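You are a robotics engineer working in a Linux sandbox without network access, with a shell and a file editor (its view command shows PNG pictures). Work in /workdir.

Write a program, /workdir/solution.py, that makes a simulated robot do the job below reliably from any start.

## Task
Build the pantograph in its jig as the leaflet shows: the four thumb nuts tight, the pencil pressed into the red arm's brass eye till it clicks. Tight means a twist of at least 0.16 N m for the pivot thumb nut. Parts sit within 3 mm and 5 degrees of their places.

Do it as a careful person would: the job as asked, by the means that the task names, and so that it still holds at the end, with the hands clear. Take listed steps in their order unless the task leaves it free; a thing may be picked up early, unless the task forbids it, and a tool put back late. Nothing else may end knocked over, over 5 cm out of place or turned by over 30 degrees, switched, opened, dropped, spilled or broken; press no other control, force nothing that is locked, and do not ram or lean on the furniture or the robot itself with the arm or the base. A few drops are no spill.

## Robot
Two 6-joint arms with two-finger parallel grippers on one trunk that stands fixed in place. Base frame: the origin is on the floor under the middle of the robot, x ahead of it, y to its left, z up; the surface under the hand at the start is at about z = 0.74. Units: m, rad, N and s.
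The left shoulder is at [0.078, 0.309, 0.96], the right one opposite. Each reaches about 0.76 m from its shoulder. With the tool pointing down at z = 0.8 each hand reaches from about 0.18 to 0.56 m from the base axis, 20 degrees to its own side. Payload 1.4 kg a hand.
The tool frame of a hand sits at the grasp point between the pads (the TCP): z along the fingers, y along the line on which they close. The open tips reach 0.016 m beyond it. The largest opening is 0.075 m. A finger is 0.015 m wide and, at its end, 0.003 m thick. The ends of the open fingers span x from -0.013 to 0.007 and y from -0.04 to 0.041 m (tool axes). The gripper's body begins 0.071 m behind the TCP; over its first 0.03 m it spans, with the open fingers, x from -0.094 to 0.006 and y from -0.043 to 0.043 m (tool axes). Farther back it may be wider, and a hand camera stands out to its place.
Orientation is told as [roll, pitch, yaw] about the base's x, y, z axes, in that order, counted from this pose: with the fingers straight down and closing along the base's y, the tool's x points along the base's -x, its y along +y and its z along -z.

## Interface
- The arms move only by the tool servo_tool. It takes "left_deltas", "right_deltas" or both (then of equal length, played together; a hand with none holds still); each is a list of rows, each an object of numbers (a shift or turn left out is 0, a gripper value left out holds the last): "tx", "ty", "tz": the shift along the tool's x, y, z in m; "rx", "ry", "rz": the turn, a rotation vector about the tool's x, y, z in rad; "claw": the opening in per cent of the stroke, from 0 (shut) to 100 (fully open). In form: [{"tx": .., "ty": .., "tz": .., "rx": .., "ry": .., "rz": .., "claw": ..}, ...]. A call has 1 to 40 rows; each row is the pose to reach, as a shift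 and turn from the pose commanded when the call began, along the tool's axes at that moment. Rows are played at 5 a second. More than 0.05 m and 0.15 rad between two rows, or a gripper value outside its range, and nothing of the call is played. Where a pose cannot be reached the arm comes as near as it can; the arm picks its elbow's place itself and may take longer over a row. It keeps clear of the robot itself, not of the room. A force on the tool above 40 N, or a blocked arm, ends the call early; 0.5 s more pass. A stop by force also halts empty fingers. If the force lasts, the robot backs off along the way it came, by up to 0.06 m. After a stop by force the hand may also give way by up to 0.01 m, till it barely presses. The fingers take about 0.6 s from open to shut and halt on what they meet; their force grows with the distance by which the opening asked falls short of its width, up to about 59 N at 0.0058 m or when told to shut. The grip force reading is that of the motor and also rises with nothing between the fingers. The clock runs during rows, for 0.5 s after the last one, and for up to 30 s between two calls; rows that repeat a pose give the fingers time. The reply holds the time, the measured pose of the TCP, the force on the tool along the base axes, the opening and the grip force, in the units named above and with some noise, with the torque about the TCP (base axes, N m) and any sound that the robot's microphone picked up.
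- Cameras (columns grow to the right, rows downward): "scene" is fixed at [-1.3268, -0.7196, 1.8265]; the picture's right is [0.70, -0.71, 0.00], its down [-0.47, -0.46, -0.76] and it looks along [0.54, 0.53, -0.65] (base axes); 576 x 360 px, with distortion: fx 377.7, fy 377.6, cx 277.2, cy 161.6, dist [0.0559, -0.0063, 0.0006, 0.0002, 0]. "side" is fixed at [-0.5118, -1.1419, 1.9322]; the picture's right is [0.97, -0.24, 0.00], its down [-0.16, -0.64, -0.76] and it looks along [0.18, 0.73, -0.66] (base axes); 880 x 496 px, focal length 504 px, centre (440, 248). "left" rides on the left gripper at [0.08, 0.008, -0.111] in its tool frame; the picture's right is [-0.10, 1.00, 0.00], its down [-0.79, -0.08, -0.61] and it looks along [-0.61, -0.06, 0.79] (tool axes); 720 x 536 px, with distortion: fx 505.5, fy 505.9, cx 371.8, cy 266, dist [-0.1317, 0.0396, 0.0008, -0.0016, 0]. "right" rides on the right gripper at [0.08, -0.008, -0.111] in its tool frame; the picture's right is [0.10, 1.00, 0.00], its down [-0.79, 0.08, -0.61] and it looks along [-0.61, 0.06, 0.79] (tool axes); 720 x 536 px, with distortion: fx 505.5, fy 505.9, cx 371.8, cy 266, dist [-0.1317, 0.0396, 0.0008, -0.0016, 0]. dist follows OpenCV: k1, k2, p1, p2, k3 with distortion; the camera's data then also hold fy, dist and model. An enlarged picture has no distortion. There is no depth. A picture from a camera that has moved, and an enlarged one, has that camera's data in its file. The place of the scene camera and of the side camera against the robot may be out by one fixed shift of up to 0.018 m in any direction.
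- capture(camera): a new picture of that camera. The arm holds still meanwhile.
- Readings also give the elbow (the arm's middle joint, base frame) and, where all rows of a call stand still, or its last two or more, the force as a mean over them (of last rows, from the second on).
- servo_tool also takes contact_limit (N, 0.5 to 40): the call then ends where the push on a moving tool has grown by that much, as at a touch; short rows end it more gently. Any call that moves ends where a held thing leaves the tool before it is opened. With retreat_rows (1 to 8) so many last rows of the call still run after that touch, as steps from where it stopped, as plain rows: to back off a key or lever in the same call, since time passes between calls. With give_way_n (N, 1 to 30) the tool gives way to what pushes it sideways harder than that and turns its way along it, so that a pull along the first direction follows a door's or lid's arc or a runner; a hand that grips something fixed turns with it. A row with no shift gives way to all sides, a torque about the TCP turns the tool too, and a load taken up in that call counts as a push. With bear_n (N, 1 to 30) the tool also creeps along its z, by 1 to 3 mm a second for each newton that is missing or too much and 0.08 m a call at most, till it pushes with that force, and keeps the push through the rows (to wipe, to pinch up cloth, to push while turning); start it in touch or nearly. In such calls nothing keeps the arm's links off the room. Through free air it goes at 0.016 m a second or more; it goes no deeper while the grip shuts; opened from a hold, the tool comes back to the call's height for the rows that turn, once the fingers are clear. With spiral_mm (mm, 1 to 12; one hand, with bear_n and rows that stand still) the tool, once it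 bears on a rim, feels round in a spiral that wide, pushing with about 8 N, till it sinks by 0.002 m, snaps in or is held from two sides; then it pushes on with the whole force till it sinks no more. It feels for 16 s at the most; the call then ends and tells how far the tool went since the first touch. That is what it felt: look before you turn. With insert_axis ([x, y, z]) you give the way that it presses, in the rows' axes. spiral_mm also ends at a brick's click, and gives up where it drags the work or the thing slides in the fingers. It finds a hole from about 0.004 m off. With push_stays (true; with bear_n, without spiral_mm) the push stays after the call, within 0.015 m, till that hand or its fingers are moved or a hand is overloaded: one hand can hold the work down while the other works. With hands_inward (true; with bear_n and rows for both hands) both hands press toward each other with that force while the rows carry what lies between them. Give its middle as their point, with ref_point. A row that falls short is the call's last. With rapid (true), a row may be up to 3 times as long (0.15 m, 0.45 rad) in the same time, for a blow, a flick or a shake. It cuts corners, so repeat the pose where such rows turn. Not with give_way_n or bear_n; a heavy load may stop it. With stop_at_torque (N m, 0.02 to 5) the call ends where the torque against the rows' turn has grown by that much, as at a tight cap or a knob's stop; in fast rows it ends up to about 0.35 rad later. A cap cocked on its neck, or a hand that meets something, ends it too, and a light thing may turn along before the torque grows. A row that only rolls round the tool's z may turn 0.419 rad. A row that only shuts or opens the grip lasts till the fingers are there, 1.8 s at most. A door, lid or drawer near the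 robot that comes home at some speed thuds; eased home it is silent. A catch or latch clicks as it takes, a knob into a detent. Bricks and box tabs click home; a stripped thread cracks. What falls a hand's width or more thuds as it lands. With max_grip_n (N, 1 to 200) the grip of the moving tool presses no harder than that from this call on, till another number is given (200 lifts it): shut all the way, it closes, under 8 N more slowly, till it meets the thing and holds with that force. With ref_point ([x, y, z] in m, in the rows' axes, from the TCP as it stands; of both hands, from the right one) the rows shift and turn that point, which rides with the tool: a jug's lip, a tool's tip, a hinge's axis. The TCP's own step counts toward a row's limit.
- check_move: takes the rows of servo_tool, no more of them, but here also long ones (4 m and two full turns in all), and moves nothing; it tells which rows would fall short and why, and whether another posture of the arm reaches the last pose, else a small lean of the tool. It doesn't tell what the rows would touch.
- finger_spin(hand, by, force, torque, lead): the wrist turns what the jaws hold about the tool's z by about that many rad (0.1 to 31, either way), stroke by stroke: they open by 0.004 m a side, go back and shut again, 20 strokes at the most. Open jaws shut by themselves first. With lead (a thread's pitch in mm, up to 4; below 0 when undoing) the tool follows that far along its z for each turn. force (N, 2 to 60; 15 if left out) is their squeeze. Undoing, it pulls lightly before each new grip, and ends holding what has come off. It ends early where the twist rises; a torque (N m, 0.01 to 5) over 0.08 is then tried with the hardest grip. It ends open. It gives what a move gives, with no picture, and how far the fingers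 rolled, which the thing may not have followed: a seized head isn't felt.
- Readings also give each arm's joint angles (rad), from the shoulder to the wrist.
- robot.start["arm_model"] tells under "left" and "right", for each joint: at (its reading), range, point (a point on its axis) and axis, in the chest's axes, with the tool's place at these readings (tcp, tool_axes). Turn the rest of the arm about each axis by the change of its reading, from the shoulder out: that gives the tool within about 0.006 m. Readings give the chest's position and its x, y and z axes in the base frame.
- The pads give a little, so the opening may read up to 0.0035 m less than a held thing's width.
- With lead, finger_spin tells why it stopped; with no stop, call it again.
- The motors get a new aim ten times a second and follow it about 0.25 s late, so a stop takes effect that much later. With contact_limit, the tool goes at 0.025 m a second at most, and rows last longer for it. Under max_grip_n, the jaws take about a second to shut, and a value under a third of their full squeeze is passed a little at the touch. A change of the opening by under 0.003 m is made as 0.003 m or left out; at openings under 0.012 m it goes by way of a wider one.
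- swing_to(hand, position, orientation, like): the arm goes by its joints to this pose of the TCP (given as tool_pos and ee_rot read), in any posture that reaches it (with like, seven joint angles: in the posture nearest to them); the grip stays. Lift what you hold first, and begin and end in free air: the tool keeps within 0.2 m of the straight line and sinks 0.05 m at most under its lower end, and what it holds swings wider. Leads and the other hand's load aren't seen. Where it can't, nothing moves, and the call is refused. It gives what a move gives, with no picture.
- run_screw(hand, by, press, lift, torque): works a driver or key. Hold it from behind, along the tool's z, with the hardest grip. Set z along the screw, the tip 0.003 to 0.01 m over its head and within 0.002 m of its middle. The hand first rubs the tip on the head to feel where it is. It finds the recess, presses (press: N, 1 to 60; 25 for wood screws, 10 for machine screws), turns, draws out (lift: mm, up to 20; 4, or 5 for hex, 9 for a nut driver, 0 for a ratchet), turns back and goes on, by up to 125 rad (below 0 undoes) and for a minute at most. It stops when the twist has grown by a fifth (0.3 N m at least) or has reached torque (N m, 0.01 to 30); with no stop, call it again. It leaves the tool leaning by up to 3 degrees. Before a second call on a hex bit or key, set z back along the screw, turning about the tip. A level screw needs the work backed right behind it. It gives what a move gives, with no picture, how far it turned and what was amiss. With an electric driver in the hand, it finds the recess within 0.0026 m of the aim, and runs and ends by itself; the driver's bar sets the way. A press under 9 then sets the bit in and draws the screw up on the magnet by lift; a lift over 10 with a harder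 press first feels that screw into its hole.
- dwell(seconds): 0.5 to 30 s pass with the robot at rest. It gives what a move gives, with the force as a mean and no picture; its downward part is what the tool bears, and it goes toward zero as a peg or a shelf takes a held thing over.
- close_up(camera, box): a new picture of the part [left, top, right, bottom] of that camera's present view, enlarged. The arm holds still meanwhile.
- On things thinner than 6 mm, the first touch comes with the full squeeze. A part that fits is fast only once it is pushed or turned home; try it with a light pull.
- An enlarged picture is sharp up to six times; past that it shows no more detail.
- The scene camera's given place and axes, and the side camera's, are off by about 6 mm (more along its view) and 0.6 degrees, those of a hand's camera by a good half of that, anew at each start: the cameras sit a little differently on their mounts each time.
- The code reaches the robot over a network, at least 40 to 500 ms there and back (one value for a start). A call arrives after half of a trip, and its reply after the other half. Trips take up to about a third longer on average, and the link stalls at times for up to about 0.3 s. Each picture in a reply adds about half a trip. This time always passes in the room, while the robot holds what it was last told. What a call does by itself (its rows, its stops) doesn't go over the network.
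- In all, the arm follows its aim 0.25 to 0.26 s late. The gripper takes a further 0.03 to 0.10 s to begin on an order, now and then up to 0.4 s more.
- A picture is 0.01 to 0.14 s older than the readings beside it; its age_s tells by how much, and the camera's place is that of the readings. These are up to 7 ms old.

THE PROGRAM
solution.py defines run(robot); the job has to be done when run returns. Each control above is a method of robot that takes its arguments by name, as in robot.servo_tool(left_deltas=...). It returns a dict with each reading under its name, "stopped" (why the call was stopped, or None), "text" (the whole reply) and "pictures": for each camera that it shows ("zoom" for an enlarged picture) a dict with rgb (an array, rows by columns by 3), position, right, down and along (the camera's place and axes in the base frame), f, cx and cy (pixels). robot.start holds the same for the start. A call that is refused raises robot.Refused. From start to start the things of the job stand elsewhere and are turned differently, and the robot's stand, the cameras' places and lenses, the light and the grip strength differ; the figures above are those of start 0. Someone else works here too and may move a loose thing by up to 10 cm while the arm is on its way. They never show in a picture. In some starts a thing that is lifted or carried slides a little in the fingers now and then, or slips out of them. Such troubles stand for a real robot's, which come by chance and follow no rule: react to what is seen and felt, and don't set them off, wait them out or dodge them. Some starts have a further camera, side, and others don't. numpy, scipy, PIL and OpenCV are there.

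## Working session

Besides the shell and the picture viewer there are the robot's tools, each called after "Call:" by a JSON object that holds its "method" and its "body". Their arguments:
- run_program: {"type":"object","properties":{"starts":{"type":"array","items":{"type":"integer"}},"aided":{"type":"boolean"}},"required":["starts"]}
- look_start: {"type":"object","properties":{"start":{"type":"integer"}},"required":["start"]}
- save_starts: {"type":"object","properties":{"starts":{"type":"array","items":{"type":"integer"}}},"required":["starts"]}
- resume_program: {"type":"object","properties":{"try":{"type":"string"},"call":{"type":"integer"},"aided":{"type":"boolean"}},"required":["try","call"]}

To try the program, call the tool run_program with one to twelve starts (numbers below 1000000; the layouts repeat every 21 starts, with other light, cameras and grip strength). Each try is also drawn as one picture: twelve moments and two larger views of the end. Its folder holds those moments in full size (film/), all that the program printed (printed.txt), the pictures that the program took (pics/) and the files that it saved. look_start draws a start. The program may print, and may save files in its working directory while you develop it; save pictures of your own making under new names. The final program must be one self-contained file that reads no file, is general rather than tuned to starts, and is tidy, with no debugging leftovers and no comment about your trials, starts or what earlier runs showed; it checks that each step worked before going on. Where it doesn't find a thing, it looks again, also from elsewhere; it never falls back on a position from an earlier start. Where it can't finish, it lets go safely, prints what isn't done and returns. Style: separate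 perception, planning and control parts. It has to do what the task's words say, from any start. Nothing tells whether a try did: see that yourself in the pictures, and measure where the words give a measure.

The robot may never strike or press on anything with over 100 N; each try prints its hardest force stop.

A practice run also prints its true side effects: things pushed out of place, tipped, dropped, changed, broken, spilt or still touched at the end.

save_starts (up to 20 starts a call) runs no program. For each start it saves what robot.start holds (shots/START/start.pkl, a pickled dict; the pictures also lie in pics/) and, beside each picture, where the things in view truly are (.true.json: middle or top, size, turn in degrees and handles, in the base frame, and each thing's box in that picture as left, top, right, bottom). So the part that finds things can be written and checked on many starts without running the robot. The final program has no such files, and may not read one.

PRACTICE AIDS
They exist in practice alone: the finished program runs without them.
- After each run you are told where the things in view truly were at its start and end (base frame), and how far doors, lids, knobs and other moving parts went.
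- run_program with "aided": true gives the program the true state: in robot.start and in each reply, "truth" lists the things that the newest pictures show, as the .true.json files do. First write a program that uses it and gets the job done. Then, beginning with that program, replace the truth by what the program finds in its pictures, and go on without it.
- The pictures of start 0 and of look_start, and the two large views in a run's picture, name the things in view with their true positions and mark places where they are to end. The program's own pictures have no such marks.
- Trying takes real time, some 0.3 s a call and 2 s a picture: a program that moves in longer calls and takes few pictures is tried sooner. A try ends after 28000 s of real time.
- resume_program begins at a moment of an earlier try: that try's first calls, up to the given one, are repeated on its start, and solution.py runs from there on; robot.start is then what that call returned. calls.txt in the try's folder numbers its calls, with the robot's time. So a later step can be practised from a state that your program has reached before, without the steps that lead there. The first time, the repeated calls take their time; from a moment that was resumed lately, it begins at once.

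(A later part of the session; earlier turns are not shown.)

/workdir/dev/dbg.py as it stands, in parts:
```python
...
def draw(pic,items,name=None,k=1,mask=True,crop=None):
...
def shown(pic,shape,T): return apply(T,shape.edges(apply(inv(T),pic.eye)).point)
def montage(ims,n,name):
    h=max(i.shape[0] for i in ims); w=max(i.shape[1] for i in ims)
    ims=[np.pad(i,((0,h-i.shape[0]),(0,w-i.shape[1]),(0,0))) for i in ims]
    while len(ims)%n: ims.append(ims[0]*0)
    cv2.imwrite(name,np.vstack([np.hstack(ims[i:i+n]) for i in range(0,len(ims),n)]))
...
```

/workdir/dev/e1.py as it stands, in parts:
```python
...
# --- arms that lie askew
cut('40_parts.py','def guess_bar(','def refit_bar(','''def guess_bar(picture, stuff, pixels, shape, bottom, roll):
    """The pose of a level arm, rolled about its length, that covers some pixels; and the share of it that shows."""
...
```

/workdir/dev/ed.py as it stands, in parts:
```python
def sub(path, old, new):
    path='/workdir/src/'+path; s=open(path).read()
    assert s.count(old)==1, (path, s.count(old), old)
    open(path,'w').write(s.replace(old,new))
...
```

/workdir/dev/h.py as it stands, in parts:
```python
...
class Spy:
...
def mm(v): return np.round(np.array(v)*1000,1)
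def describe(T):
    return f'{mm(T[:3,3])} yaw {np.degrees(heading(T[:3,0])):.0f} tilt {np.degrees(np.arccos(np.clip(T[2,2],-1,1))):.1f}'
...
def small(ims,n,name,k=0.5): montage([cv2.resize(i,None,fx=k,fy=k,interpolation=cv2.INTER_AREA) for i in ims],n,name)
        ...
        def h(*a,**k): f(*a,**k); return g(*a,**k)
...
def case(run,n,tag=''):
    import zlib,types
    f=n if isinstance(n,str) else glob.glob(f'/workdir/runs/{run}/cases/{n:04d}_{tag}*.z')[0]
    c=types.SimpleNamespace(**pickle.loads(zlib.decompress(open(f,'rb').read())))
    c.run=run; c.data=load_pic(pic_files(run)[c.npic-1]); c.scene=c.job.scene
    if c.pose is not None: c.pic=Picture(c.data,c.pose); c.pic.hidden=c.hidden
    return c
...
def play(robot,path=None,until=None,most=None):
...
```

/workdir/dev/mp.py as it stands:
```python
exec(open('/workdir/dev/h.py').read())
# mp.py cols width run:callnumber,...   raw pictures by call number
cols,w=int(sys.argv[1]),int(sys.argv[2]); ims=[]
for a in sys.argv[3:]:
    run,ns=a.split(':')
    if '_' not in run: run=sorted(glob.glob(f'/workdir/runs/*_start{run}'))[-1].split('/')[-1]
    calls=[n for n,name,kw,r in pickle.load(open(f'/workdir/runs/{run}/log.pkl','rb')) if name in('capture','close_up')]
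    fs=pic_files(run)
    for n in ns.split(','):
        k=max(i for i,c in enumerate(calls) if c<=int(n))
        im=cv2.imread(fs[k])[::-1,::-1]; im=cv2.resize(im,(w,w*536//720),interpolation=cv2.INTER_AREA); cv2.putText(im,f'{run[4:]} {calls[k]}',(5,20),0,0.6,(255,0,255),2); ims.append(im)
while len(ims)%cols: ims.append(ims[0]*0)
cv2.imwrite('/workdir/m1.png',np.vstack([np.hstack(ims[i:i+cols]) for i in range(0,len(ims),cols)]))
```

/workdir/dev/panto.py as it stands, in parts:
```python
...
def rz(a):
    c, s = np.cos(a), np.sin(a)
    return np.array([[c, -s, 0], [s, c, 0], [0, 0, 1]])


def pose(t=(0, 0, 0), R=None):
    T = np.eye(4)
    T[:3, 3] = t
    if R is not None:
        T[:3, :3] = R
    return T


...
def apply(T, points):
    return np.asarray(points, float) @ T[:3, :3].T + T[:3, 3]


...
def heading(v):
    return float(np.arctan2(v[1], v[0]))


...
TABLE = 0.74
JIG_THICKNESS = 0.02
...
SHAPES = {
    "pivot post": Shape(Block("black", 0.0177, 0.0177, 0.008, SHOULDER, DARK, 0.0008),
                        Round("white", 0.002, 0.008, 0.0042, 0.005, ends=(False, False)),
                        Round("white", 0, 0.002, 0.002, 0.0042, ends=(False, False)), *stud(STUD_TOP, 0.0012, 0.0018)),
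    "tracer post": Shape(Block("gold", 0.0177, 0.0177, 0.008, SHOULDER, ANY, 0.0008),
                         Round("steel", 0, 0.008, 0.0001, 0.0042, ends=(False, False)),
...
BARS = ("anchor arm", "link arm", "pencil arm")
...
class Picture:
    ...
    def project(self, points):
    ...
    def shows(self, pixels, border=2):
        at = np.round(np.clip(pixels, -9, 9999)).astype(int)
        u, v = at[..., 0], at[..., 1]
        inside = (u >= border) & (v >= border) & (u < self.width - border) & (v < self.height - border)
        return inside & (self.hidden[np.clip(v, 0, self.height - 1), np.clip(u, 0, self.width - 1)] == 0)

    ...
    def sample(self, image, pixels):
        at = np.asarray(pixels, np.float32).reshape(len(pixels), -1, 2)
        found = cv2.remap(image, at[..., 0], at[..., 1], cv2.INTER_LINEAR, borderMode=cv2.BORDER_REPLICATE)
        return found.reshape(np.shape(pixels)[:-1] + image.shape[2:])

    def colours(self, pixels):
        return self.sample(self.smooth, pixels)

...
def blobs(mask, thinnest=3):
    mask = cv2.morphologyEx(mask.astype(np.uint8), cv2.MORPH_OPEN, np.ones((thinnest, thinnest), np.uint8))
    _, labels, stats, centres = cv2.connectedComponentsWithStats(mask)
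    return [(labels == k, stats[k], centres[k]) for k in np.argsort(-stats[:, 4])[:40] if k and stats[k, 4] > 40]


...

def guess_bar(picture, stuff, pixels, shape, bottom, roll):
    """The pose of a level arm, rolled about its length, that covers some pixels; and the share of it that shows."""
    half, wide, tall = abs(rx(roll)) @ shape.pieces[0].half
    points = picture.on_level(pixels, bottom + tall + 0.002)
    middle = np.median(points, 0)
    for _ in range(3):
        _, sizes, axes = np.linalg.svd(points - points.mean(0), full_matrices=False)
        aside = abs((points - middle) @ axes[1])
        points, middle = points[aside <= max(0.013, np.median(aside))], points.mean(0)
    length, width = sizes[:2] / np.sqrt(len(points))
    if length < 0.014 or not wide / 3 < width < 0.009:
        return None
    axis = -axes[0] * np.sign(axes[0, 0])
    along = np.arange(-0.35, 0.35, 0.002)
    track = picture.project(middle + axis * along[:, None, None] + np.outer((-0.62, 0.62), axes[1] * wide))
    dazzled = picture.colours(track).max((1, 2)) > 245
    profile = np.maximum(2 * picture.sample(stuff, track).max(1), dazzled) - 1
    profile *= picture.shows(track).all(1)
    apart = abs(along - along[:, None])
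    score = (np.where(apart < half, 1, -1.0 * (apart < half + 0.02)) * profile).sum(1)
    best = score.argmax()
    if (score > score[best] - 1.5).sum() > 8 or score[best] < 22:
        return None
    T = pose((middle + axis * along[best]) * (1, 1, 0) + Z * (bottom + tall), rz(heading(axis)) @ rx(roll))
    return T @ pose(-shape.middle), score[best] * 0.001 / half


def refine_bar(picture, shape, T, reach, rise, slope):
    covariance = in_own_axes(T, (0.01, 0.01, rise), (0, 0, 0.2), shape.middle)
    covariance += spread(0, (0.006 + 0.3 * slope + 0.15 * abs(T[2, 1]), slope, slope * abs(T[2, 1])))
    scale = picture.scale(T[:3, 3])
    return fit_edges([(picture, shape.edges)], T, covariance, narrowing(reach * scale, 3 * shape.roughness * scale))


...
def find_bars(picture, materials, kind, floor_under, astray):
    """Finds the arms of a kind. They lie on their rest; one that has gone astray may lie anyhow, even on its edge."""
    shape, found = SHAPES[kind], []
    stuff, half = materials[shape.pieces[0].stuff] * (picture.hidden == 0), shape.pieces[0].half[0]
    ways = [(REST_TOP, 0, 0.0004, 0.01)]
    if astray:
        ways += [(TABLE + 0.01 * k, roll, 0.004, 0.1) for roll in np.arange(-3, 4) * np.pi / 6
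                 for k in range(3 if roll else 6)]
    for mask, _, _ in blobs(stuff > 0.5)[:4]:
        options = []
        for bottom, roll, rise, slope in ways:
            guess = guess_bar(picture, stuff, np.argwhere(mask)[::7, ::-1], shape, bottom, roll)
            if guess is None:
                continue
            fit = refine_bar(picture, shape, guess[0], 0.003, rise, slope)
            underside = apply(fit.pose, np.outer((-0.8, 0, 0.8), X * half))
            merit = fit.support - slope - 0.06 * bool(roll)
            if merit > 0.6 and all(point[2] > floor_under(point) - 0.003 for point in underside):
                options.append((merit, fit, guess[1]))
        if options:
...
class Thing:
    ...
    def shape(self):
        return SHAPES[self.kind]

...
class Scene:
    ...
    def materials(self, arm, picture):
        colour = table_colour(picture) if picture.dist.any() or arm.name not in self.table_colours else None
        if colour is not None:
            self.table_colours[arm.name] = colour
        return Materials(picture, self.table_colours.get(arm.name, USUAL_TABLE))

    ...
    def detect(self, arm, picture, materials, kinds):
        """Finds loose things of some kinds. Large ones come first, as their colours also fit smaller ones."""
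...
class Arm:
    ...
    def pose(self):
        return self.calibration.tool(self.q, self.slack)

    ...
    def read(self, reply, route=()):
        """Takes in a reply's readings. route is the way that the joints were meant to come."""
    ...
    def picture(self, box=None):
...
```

View /workdir/m1.png

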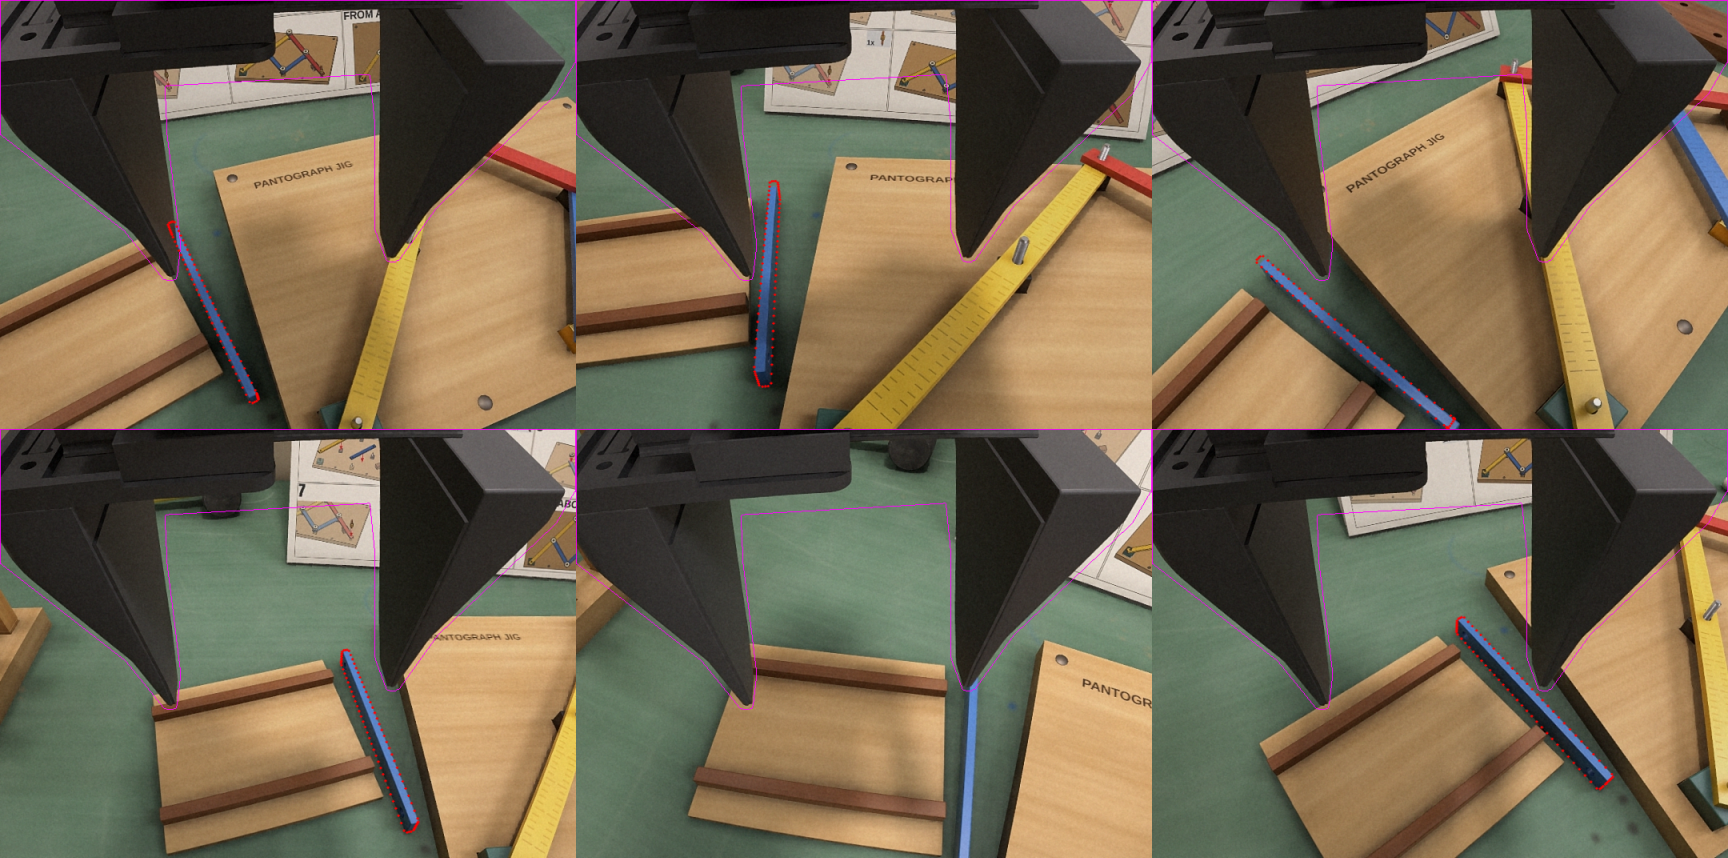

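```bash
cd /workdir; cat > dev/t4.py <<'E'
exec(open('/workdir/dev/h.py').read())
for run in ('051_start85','051_start90','047_start34','058_start99','058_start100','058_start113'):
  for f in sorted(glob.glob(f'/workdir/runs/{run}/cases/*_search.z')):
    try: c=case(run,f)
    except Exception as e: print(run,e); break
    if not (set(c.kinds)&c.scene.astray&set(BARS)) or len(c.kinds)>3: continue
    mat=c.scene.materials(c.arm,c.pic)
    found=[f for f in c.scene.detect(c.arm,c.pic,mat,BARS) if f.kind in c.scene.astray]
    if found or run=='058_start99': print(run,c.n,c.caller,[(f.kind,round(f.score,2),*mm(apply(f.pose,SHAPES[f.kind].middle)).round().astype(int).tolist(),round(np.degrees(heading(f.pose[:3,0]))),np.round(f.pose[2,:2]*100).astype(int).tolist()) for f in found])
E
python dev/t4.py; sed -n 108,132p runs/058_start99/printed.txt | cut -c1-200
cat > solution.py <<'E'
exec(open('/workdir/dev/h.py').read())
def run(robot): play(robot,'/workdir/runs/058_start94/ck_389.pkl',until='upper link',most=4)
E
```

```text
051_start85 317 seek [('pencil arm', np.float64(0.77), 437, 417, 759, 166, [0, 0])]
051_start85 319 inspect [('pencil arm', 0.78, 435, 417, 759, 166, [1, 0])]
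051_start85 335 inspect [('pencil arm', 0.93, 406, 61, 763, 160, [0, 0])]
051_start85 373 seek [('link arm', 0.96, 433, 455, 754, -179, [-2, 1])]
051_start85 375 inspect [('link arm', 0.96, 435, 454, 752, -179, [-4, 8])]
051_start90 406 seek [('link arm', 0.9, 554, 359, 759, -172, [1, 0])]
051_start90 408 inspect [('link arm', 0.89, 554, 359, 759, -172, [1, 0])]
[373 619s]  inspect: not seen anchor arm [542.2 253.1 771.6] False
[373 619s] seek [542.2 253.1 771.6]
[379 626s] seek [560.2 212.  774. ]
[385 635s] survey
[403 670s]  inspect: not seen anchor arm [547.2 279.5 769.4] True
[405 673s]  inspect: not seen anchor arm [547.2 279.5 769.4] False
[405 673s] seek [547.2 279.5 769.4]
[411 683s] seek [560.2 212.  774. ]
[417 691s] survey
[435 726s]  inspect: not seen anchor arm [553.2 290.1 772.3] True
yellow arm: no anchor arm is found
[435 726s] REGROUP [('left', None, 0.0748)]
[ck 435 call 435 t=726]
[435 726s] STEP far
[437 726s]   seated pivot post 0.0 0 [0. 0. 0.]
[440 730s]   seated pivot post 0.87 56 [-0.1  0.1 -0.1]
[ck 440 call 440 t=730]
[440 730s] STEP left
[441 730s]   seated pivot post 0.0 0 [0. 0. 0.]
[444 733s]   seated pivot post 0.89 53 [ 0.2  0.3 -0.6]
[ck 444 call 444 t=733]
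[444 733s] STEP anchor
[445 733s]   seated anchor block 0.0 0 [0. 0. 0.]
[448 736s]   seated anchor block 0.86 96 [ 0.4 -0.5 -0.6]
[ck 448 call 448 t=736]Traceback (most recent call last):
  File "/workdir/dev/t4.py", line 6, in <module>
    if not (set(c.kinds)&c.scene.astray&set(BARS)) or len(c.kinds)>3: continue
                         ^^^^^^^^^^^^^^
AttributeError: 'Scene' object has no attribute 'astray'
```

Call:
{"method": "resume_program", "body": {"try": "058_start94", "call": 389}}

```text
start 94: the program ran to its end; ended at 744 s after 50 calls; force stops 0; side effects: none; picture: runs/059_start94/film.png
truly, at the start (base frame, m): pivot post middle [0.78, -0.371, 0.767], turned -22.0 degrees; tracer post middle [0.697, 0.041, 0.749], turned -76.0 degrees; pivot post middle [0.516, -0.224, 0.767], turned -85.0 degrees; pivot post middle [0.419, -0.369, 0.767], turned 92.0 degrees; anchor block middle [0.338, -0.303, 0.763], turned 96.0 degrees; anchor arm middle [0.519, 0.315, 0.759], turned -165.0 degrees; link arm middle [0.508, 0.353, 0.759], turned -165.0 degrees; pencil arm middle [0.498, 0.392, 0.759], turned -165.0 degrees; link arm middle [0.488, 0.431, 0.759], turned -165.0 degrees; pivot thumb nut middle [0.672, -0.148, 0.747], turned 137.0 degrees; pivot thumb nut middle [0.367, -0.376, 0.747], turned 158.0 degrees; pivot thumb nut middle [0.344, -0.145, 0.747], turned 52.0 degrees; pivot thumb nut middle [0.347, -0.246, 0.747], turned -165.0 degrees; pantograph pencil middle [0.42, -0.277, 0.783], turned -63.0 degrees; pencil stand middle [0.42, -0.277, 0.762], turned -63.0 degrees; arm rest middle [0.503, 0.373, 0.748], turned -75.0 degrees
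truly, at the end (base frame, m): pivot post middle [0.5, -0.06, 0.771], turned 0.0 degrees; tracer post middle [0.392, 0.03, 0.771], turned 0.0 degrees; pivot post middle [0.5, 0.12, 0.771], turned -90.0 degrees; pivot post middle [0.607, 0.03, 0.771], turned 90.0 degrees; anchor block middle [0.392, 0.21, 0.767], turned -180.0 degrees; anchor arm middle [0.499, 0.12, 0.777], turned 140.0 degrees; link arm middle [0.446, 0.075, 0.783], turned -140.0 degrees; pencil arm middle [0.499, -0.06, 0.783], turned -140.0 degrees; link arm middle [0.446, -0.015, 0.777], turned 140.0 degrees; pivot thumb nut middle [0.672, -0.148, 0.747], turned 137.0 degrees; pivot thumb nut middle [0.367, -0.376, 0.747], turned 158.0 degrees; pivot thumb nut middle [0.344, -0.145, 0.747], turned 52.0 degrees; pivot thumb nut middle [0.347, -0.246, 0.747], turned -165.0 degrees; pantograph pencil middle [0.42, -0.277, 0.783], turned -63.0 degrees; brass thumb nut middle [0.405, 0.61, 0.747], turned -90.0 degrees; pencil stand middle [0.42, -0.277, 0.762], turned -63.0 degrees
                                                                                                                                                                                                                                                                                                                                                                                                                                                                                                                                                                                                                                                                                                                                                                                                                                                                                                                                                                                                                                                                                                                                                                                                                                                                                                                                                                                    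                                                                                                                                                                                                                                                                                                                                                                                                                                                                                                                                                                                                                                                                                                                                                                                                                                                                                                                                                                                                                                                    RESULT 744s {'upper link': 1} undone ['far nut', 'left nut', 'right nut', 'tracer nut', 'pencil', 'far joint', 'left joint', 'right joint', 'tracer joint']
```

```bash
cd /workdir; cut -c1-180 runs/059_start94/printed.txt | head -30; sed -i "s/'047_start34',//" dev/t4.py; python dev/t4.py | grep -v "\[\]" | cut -c1-200; sed -n 100,108p runs/058_start99/printed.txt | cut -c1-200;  sed -n 132,150p runs/058_start99/printed.txt | cut -c1-200; python dev/mp.py 3 600 058_start99:371,373,375,403,405,435
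```

```text
[ck 389 call 389 t=0]
[389 0s] STEP upper link
[389 0s] seek [495.9 352.2 758.8]
[391 681s] seek [440.3  72.8 780. ]
[391 681s] survey
[393 684s]  pick link arm 0.84 left RELAY 0.3 0.006134668648770547 rough [473 272 772] L4 y12 -> [469 353 777] L34 y16 lying
[396 687s]   nofix
[396 687s]   measure link arm 0.88 82 [ 4.6  0.3 -4.6] [503.1 274.6 751.8] yaw -168 tilt 90.0
[406 702s]   work [116.7 323.7   7.6] tilt 124.5 [-0.4, 1.2, 4.0] 
[410 707s]  pick link arm 0.91 left final 3.4 0.018  [465 346 769] L10 y17 -> [419  54 793] L10 y42 
[413 711s]   nofix
[413 711s]   measure link arm 0.75 74 [ 1.5  1.  -0.5] [494.4 355.6 755.4] yaw -163 tilt 3.6
[424 724s]   hold 0.8 76 [ 0.1 -0.4  1.4] [-0.1  1.9 -0.1] 0.017
[426 725s]   hold 0.83 76 [-0.2 -0.5  2.8] [-0.2  1.7 -0.1] 0.017
[431 730s]   work [52.4 45.8 35.8] tilt 0.6 [-1.2, 0.8, 1.0] 
[433 734s]   work [53.6 44.8 17.9] tilt 0.3 [0.3, -0.7, 4.2] 
[436 737s]   seated link arm 0.85 99 [-0.4 -0.4 -1.4]
                                                                                                                                                                                    
051_start85 317 seek [('pencil arm', np.float64(0.77), 437, 417, 759, 166, [0, 0])]
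051_start85 319 inspect [('pencil arm', 0.78, 435, 417, 759, 166, [1, 0])]
051_start85 335 inspect [('pencil arm', 0.93, 406, 61, 763, 160, [0, 0])]
051_start85 373 seek [('link arm', 0.96, 433, 455, 754, -179, [-2, 1])]
051_start85 375 inspect [('link arm', 0.96, 435, 454, 752, -179, [-4, 8])]
051_start90 406 seek [('link arm', 0.9, 554, 359, 759, -172, [1, 0])]
051_start90 408 inspect [('link arm', 0.89, 554, 359, 759, -172, [1, 0])]
058_start99 279 seek [('anchor arm', np.float64(0.58), 554, 289, 792, 147, [-19, 0])]
058_start99 285 seek [('anchor arm', np.float64(0.78), 554, 284, 770, 146, [3, 84])]
058_start99 315 survey [('anchor arm', np.float64(0.66), 556, 286, 763, 145, [-5, 0])]
058_start99 317 inspect [('anchor arm', np.float64(0.77), 557, 285, 770, 146, [1, -83])]
058_start99 341 survey [('anchor arm', np.float64(0.7), 543, 268, 769, 145, [0, 3])]
058_start99 365 survey [('anchor arm', np.float64(0.52), 954, 614, 773, -113, [1, -1])]
058_start99 367 survey [('anchor arm', np.float64(0.73), 554, 268, 767, 145, [0, 45])]
058_start99 381 seek [('anchor arm', np.float64(0.84), 563, 285, 759, 146, [1, 100])]
058_start99 397 survey [('anchor arm', np.float64(0.63), 546, 274, 769, 152, [1, 83])]
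058_start99 401 survey [('anchor arm', np.float64(0.57), 547, 280, 769, 148, [3, 2])]
058_start99 409 seek [('anchor arm', np.float64(0.75), 579, 266, 769, 147, [5, 98])]
058_start99 433 survey [('anchor arm', np.float64(0.55), 553, 290, 772, 144, [4, 0])]
058_start99 509 survey [('anchor arm', np.float64(0.65), 527, 266, 771, 146, [1, 4]), ('anchor arm', 0.91, 1360, 56, 748, 171, [0, 63])]
058_start99 536 seek [('anchor arm', 0.82, 554, 285, 764, 146, [0, 0])]
058_start100 431 inspect [('link arm', 0.94, 502, 499, 759, -151, [0, -1])]
058_start113 466 inspect [('link arm', 0.9, 514, 530, 759, 156, [0, -1])]
[325 533s] seek [560.2 212.  774. ]
[331 542s] survey
[337 554s]   nofix
[345 570s]  inspect: not seen anchor arm [543.3 268.4 769. ] False
[345 570s] seek [543.3 268.4 769. ]
[351 578s] seek [560.2 212.  774. ]
[357 586s] survey
[371 615s]  inspect: not seen anchor arm [542.2 253.1 771.6] True
[373 619s]  inspect: not seen anchor arm [542.2 253.1 771.6] False
[ck 448 call 448 t=736]
[448 736s] STEP lower link
[450 740s]   nofix
[450 740s]  pick link arm 0.71 left final 3.8 0.018  [444 522 768] L35 y18 -> [475 103 786] L35 y-43 
[453 745s]   nofix
[453 745s]   measure link arm 0.87 110 [ 2.5  1.2 -0.4] [478.5 533.7 755.5] yaw -162 tilt 0.2
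[460 756s]   hold 0.9 110 [-2.8 -0.4  1.2] [-0.2 -0.4  0.1] 0.017
[462 757s]   hold 0.85 110 [-3.3 -0.5  1.9] [-0.2 -0.5  0.1] 0.017
[467 762s]   work [ 53.2 -45.   36.7] tilt 0.7 [-2.1, 0.9, 2.4] 
[471 767s]   hold 0.85 110 [-3.6 -0.6  2.5] [-0.2 -0.6  0. ] 0.017
[473 770s]   work [ 53.9 -44.6  37.1] tilt 0.6 [-2.1, -0.6, 1.0] 
[477 774s]   hold 0.67 96 [-0.1 -0.4  3.2] [-0.1  8.7  0.2] 0.0169
[480 780s]   work [ 54.4 -46.6  36.3] tilt 0.3 [-1.6, 1.1, 1.4] 
[482 784s]   work [ 53.  -45.8  13.1] tilt 0.3 [0.0, -0.5, 4.5] 
[485 787s]   seated link arm 0.94 76 [ 0.2 -0.3 -0.5]
[ck 485 call 485 t=787]
[485 787s] STEP yellow arm
[487 791s]  inspect: not seen anchor arm [553.2 290.1 772.3] False
[487 791s] seek [553.2 290.1 772.3]
```

View /workdir/m1.png

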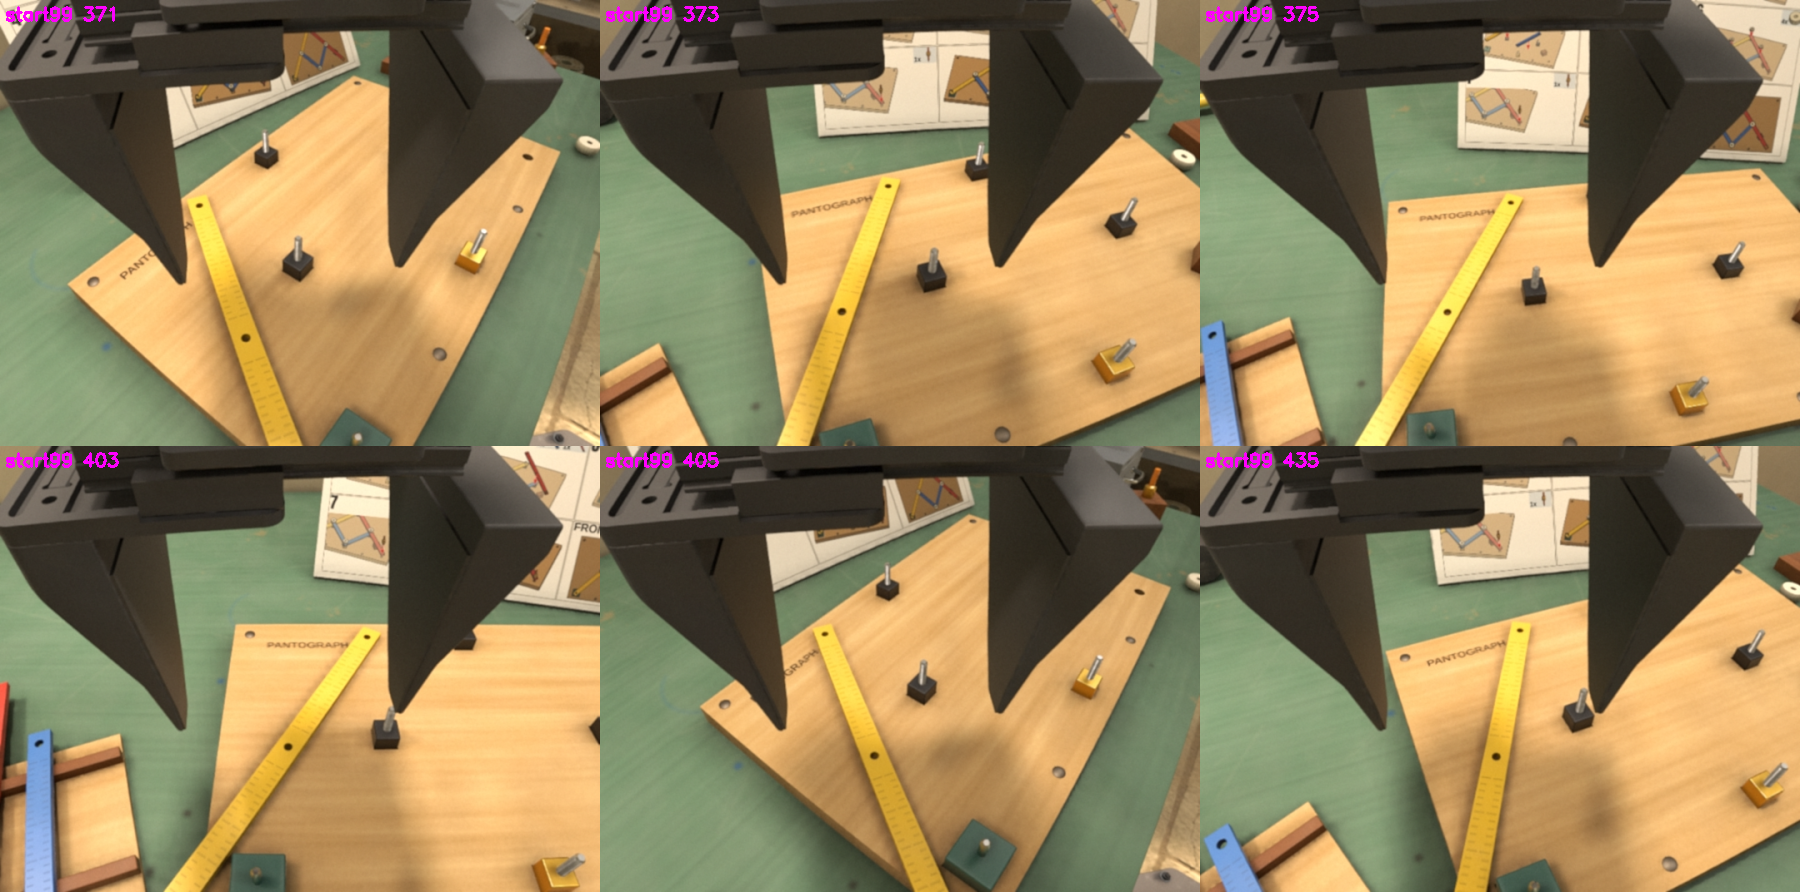

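```bash
cd /workdir; cat > dev/t5.py <<'E'
exec(open('/workdir/dev/h.py').read())
ims=[]
for n in (371,373,403):
    c=case('058_start99',n,'search')
    mat=c.scene.materials(c.arm,c.pic)
    m=cv2.cvtColor((mat['yellow']*255).astype(np.uint8),cv2.COLOR_GRAY2BGR)[::-1,::-1].copy()
    ims.append(m)
    print(c.scene.table_colours)
    T=pose([0.554,0.285,0.760],rz(np.radians(146)))
    for x in (-0.1,-0.05,0.05,0.1):
        for y in (0,0.03):
            u=c.pic.project(apply(T,[[x,y,0.006]])); 
            if c.pic.shows(u)[0]: print(n,x,y,c.pic.colours(u).round(),[round(float(c.pic.sample(mat.channels[k],u)[0]),2) for k in ('light','red','blue')])
for n in (371,373,403):
    c=case('058_start99',n,'search')
    fit=refine_bar(c.pic,SHAPES['anchor arm'],T,0.005,0.004,0.1); print(fit.support,fit.count,describe(fit.pose))
    ims.append(draw(c.pic,[(shown(c.pic,SHAPES['anchor arm'],fit.pose),(0,0,255))]))
small(ims,3,'/workdir/m1.png',0.8)
E
python dev/t5.py
```

```text
{'right': array([ 88.3, 104. ,  78.1], dtype=float32), 'left': array([120.7, 139.9, 106.9], dtype=float32)}
371 -0.1 0 [[254. 239.  93.]] [0.53, 0.2, -0.94]
371 -0.1 0.03 [[254. 204. 128.]] [0.37, 0.36, -0.2]
371 -0.05 0 [[252. 196.  59.]] [0.33, 0.39, -0.9]
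371 -0.05 0.03 [[218. 167. 104.]] [0.17, 0.4, -0.2]
371 0.05 0 [[226. 174.  51.]] [0.21, 0.4, -0.91]
371 0.05 0.03 [[189. 144.  89.]] [0.03, 0.41, -0.21]
{'right': array([ 88.3, 104. ,  78.1], dtype=float32), 'left': array([130.6, 151.7, 113.8], dtype=float32)}
373 -0.1 0 [[254. 235.  91.]] [0.43, 0.22, -0.86]
373 -0.1 0.03 [[254. 201. 127.]] [0.28, 0.38, -0.17]
373 -0.05 0 [[255. 225.  81.]] [0.39, 0.27, -0.84]
373 -0.05 0.03 [[217. 166. 101.]] [0.09, 0.41, -0.2]
373 0.05 0 [[224. 172.  51.]] [0.12, 0.4, -0.89]
373 0.05 0.03 [[192. 145.  87.]] [-0.04, 0.41, -0.22]
{'right': array([ 88.1, 104.4,  78.9], dtype=float32), 'left': array([135. , 157.4, 118.1], dtype=float32)}
403 -0.1 0 [[255. 244.  96.]] [0.43, 0.19, -0.95]
403 -0.1 0.03 [[254. 209. 132.]] [0.28, 0.34, -0.17]
403 -0.05 0 [[255. 239.  90.]] [0.41, 0.21, -0.95]
403 -0.05 0.03 [[244. 187. 116.]] [0.17, 0.41, -0.18]
403 0.05 0 [[231. 178.  53.]] [0.12, 0.4, -0.88]
403 0.05 0.03 [[189. 142.  86.]] [-0.1, 0.42, -0.21]
403 0.1 0 [[230. 178.  63.]] [0.12, 0.4, -0.73]
0.8270301739714124 84 [553.8 285.3 761.1] yaw 146 tilt 1.2
0.8188927830875172 89 [558.5 285.1 753.9] yaw 145 tilt 1.9
0.5969448630487689 93 [559.9 285.6 752.3] yaw 145 tilt 1.9
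```

View /workdir/m1.png

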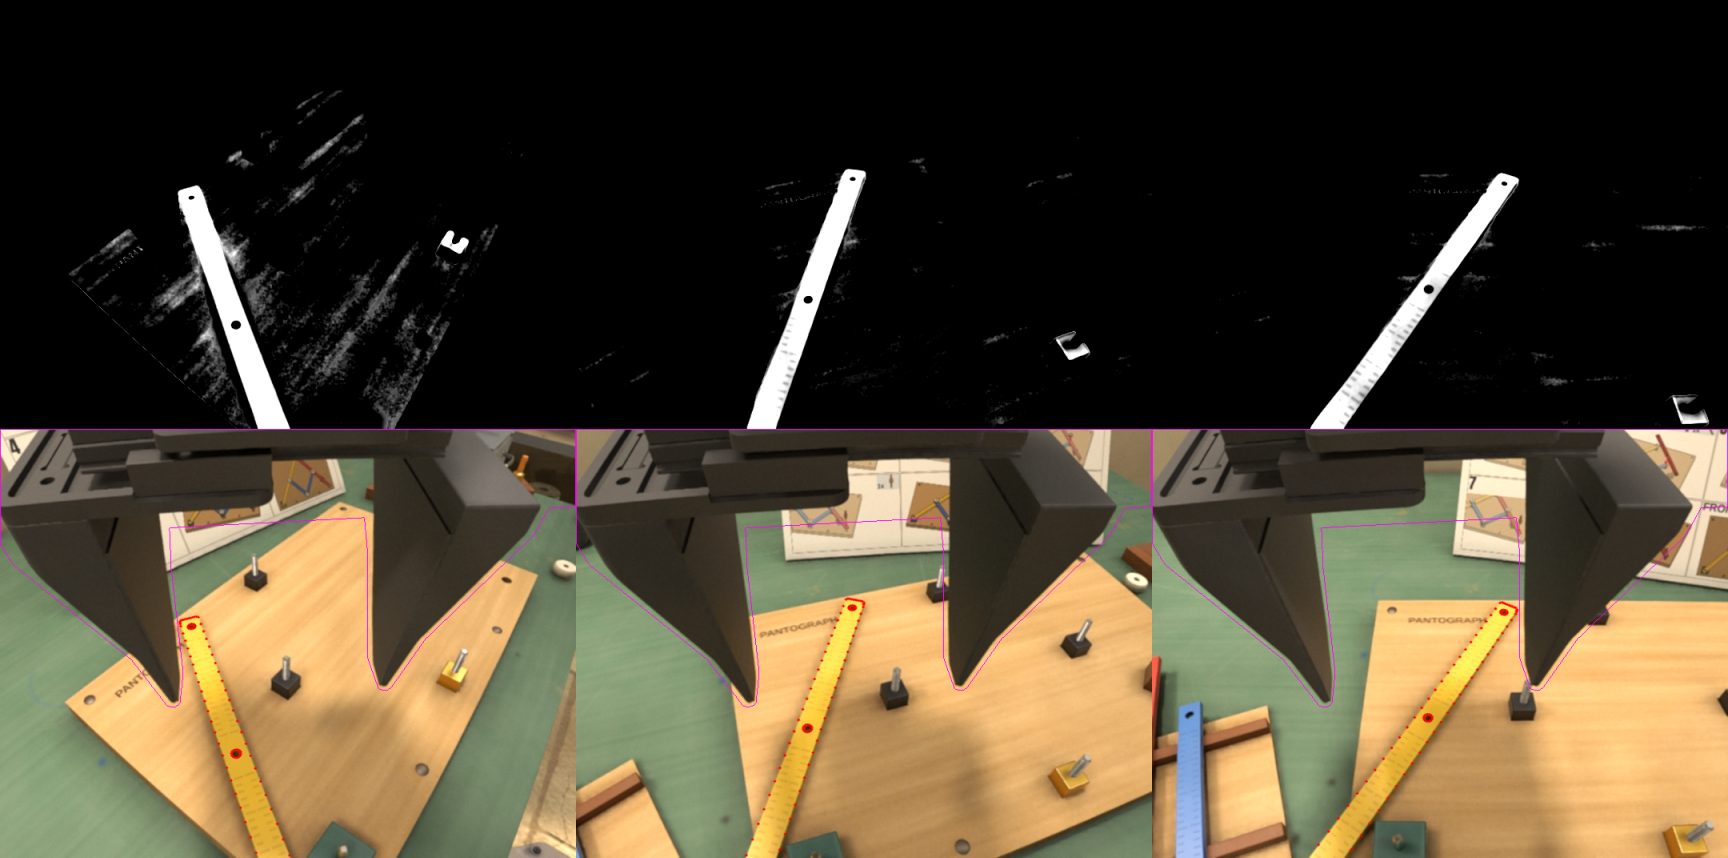

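```bash
cd /workdir; cp dev/panto.py dev/old_panto.py; cat > dev/e3.py <<'E'
import sys; sys.path.insert(0,'/workdir/dev')
from ed import *
sub('40_parts.py','''    dazzled = picture.colours(track).max((1, 2)) > 245
    profile = np.maximum(2 * picture.sample(stuff, track).max(1), dazzled) - 1
''','''    dazzled = ((picture.colours(track).max(2) > 245) & (picture.sample(materials["wood"], track) < 0.5)).any(1)
    profile = np.maximum(2 * picture.sample(materials[shape.pieces[0].stuff], track).max(1), dazzled) - 1
''')
sub('40_parts.py','def guess_bar(picture, stuff, pixels,','def guess_bar(picture, materials, pixels,')
sub('40_parts.py','guess = guess_bar(picture, stuff, ','guess = guess_bar(picture, materials, ')
sub('40_parts.py','''    if astray:
        ways += [(TABLE + 0.01 * k,''','''    if astray:
        ways += [(floor, 0, 0.0004, 0.01) for floor in (TABLE, TABLE + JIG_THICKNESS)]
        ways += [(TABLE + 0.01 * k,''')
E
python dev/e3.py; python dev/build.py; python dev/t4.py | cut -c1-200 | sed 's/np.float64//g' | grep -v "survey \[\]"
```

```text
051_start85 317 seek [('pencil arm', (0.77), 434, 418, 763, 166, [1, 0])]
051_start85 319 inspect [('pencil arm', 0.78, 435, 417, 759, 166, [1, 0])]
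051_start85 335 inspect [('pencil arm', 0.91, 405, 61, 763, 160, [0, 0])]
051_start85 373 seek [('link arm', 0.96, 433, 455, 754, -179, [-2, 1])]
051_start85 375 inspect [('link arm', 0.96, 435, 454, 752, -179, [-4, 8])]
051_start90 406 seek [('link arm', 0.9, 554, 359, 759, -172, [1, 0])]
051_start90 408 inspect [('link arm', 0.89, 554, 359, 759, -172, [1, 0])]
058_start99 258 seek [('anchor arm', 0.63, 559, 282, 763, 146, [0, 0])]
058_start99 260 seek []
058_start99 262 seek []
058_start99 275 seek []
058_start99 277 seek []
058_start99 279 seek [('anchor arm', (0.56), 554, 285, 763, 146, [0, 0])]
058_start99 281 inspect []
058_start99 283 inspect []
058_start99 285 seek [('anchor arm', (0.78), 554, 284, 770, 146, [3, 84])]
058_start99 287 seek []
058_start99 289 seek [('anchor arm', (0.6), 559, 282, 763, 146, [0, 0])]
058_start99 291 seek [('anchor arm', (0.85), 562, 286, 759, 146, [1, 100])]
058_start99 293 seek [('anchor arm', 0.75, 555, 285, 763, 146, [1, 0])]
058_start99 295 seek []
058_start99 311 survey [('anchor arm', (0.65), 561, 286, 759, 146, [1, 99])]
058_start99 315 survey [('anchor arm', (0.7), 556, 286, 763, 146, [0, 0])]
058_start99 317 inspect []
058_start99 319 inspect []
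058_start99 321 seek []
058_start99 323 seek []
058_start99 325 seek []
058_start99 327 seek [('anchor arm', (0.73), 549, 284, 772, 146, [4, 0])]
058_start99 329 seek [('anchor arm', 0.76, 555, 285, 763, 146, [1, 0])]
058_start99 331 seek [('anchor arm', (0.72), 554, 285, 763, 146, [0, 0])]
058_start99 341 survey [('anchor arm', (0.7), 555, 286, 763, 145, [0, 0])]
058_start99 345 inspect []
058_start99 347 seek []
058_start99 349 seek []
058_start99 351 seek []
058_start99 353 seek [('anchor arm', (0.86), 563, 285, 759, 146, [2, 100])]
058_start99 355 seek []
058_start99 357 seek []
058_start99 365 survey [('anchor arm', (0.52), 954, 614, 773, -113, [1, -1])]
058_start99 367 survey [('anchor arm', (0.73), 554, 268, 767, 145, [0, 45])]
058_start99 371 inspect []
058_start99 373 inspect [('anchor arm', (0.76), 547, 288, 770, 146, [0, 85])]
058_start99 375 seek []
058_start99 377 seek []
058_start99 379 seek [('anchor arm', (0.76), 552, 286, 767, 146, [1, -2])]
058_start99 381 seek [('anchor arm', (0.84), 563, 285, 759, 146, [1, 100])]
058_start99 383 seek []
058_start99 385 seek [('anchor arm', (0.66), 552, 286, 768, 146, [2, -2])]
058_start99 397 survey [('anchor arm', (0.63), 546, 274, 769, 152, [1, 83])]
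058_start99 401 survey [('anchor arm', (0.57), 547, 280, 769, 148, [3, 2])]
058_start99 403 inspect []
058_start99 405 inspect []
058_start99 407 seek []
058_start99 409 seek [('anchor arm', (0.75), 579, 266, 769, 147, [5, 98])]
058_start99 411 seek []
058_start99 413 seek [('anchor arm', (0.78), 548, 284, 772, 146, [3, 0])]
058_start99 415 seek [('anchor arm', 0.62, 559, 282, 763, 146, [0, 0])]
058_start99 417 seek []
058_start99 433 survey [('anchor arm', (0.55), 553, 290, 772, 144, [4, 0])]
058_start99 435 inspect [('anchor arm', (0.59), 559, 282, 763, 146, [0, 0])]
058_start99 450 inspect []
058_start99 487 inspect []
058_start99 489 seek []
058_start99 491 seek []
058_start99 493 seek []
058_start99 495 seek [('anchor arm', (0.69), 541, 287, 777, 146, [1, 0])]
058_start99 497 seek [('anchor arm', 0.78, 551, 284, 769, 147, [2, 1])]
058_start99 499 seek []
058_start99 509 survey [('anchor arm', (0.64), 555, 284, 763, 145, [0, 0]), ('anchor arm', 0.91, 1360, 56, 748, 171, [0, 63])]
058_start99 513 inspect []
058_start99 515 inspect []
058_start99 534 seek []
058_start99 536 seek [('anchor arm', 0.83, 554, 285, 763, 146, [0, 0])]
058_start99 538 inspect []
058_start99 540 inspect []
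058_start99 566 inspect []
058_start99 596 inspect []
058_start100 431 inspect [('link arm', 0.88, 500, 499, 763, -151, [2, 0])]
058_start113 466 inspect [('link arm', 0.9, 514, 530, 759, 156, [0, -1])]
```

```bash
cd /workdir; cat > dev/t5.py <<'E'
exec(open('/workdir/dev/h.py').read())
ims=[]; sh=SHAPES['anchor arm']
T=pose([0.5545,0.2852,0.760],rz(np.radians(145.8)))
for n in (373,381,403):
    c=case('058_start99',n,'search'); mat=c.scene.materials(c.arm,c.pic)
    fit=refine_bar(c.pic,sh,T,0.003,0.0004,0.01); print(n,fit.support,fit.count,describe(fit.pose))
    mask=blobs(mat['yellow']>0.5)[0][0]
    g=guess_bar(c.pic,mat,np.argwhere(mask)[::7,::-1],sh,0.76,0); print(g and describe(g[0]))
    for x in (-0.135,0):
        ims.append(draw(c.pic,[(shown(c.pic,sh,fit.pose),(0,0,255))],k=5,crop=(apply(fit.pose,[x,0,0.006]),280)))
montage(ims[0::2]+ims[1::2],3,'/workdir/m1.png')
E
python dev/t5.py
```

```text
373 0.6653022829781124 88 [554.4 285.6 759.9] yaw 146 tilt 0.1
[558.  283.4 760. ] yaw 146 tilt 0.0
381 0.7944524699699068 85 [554.3 284.9 760. ] yaw 146 tilt 0.3
[557.7 283.9 760. ] yaw 146 tilt 0.0
403 0.5804371879174026 93 [554.4 285.6 760. ] yaw 146 tilt 0.1
[558.7 283.3 760. ] yaw 146 tilt 0.0
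```

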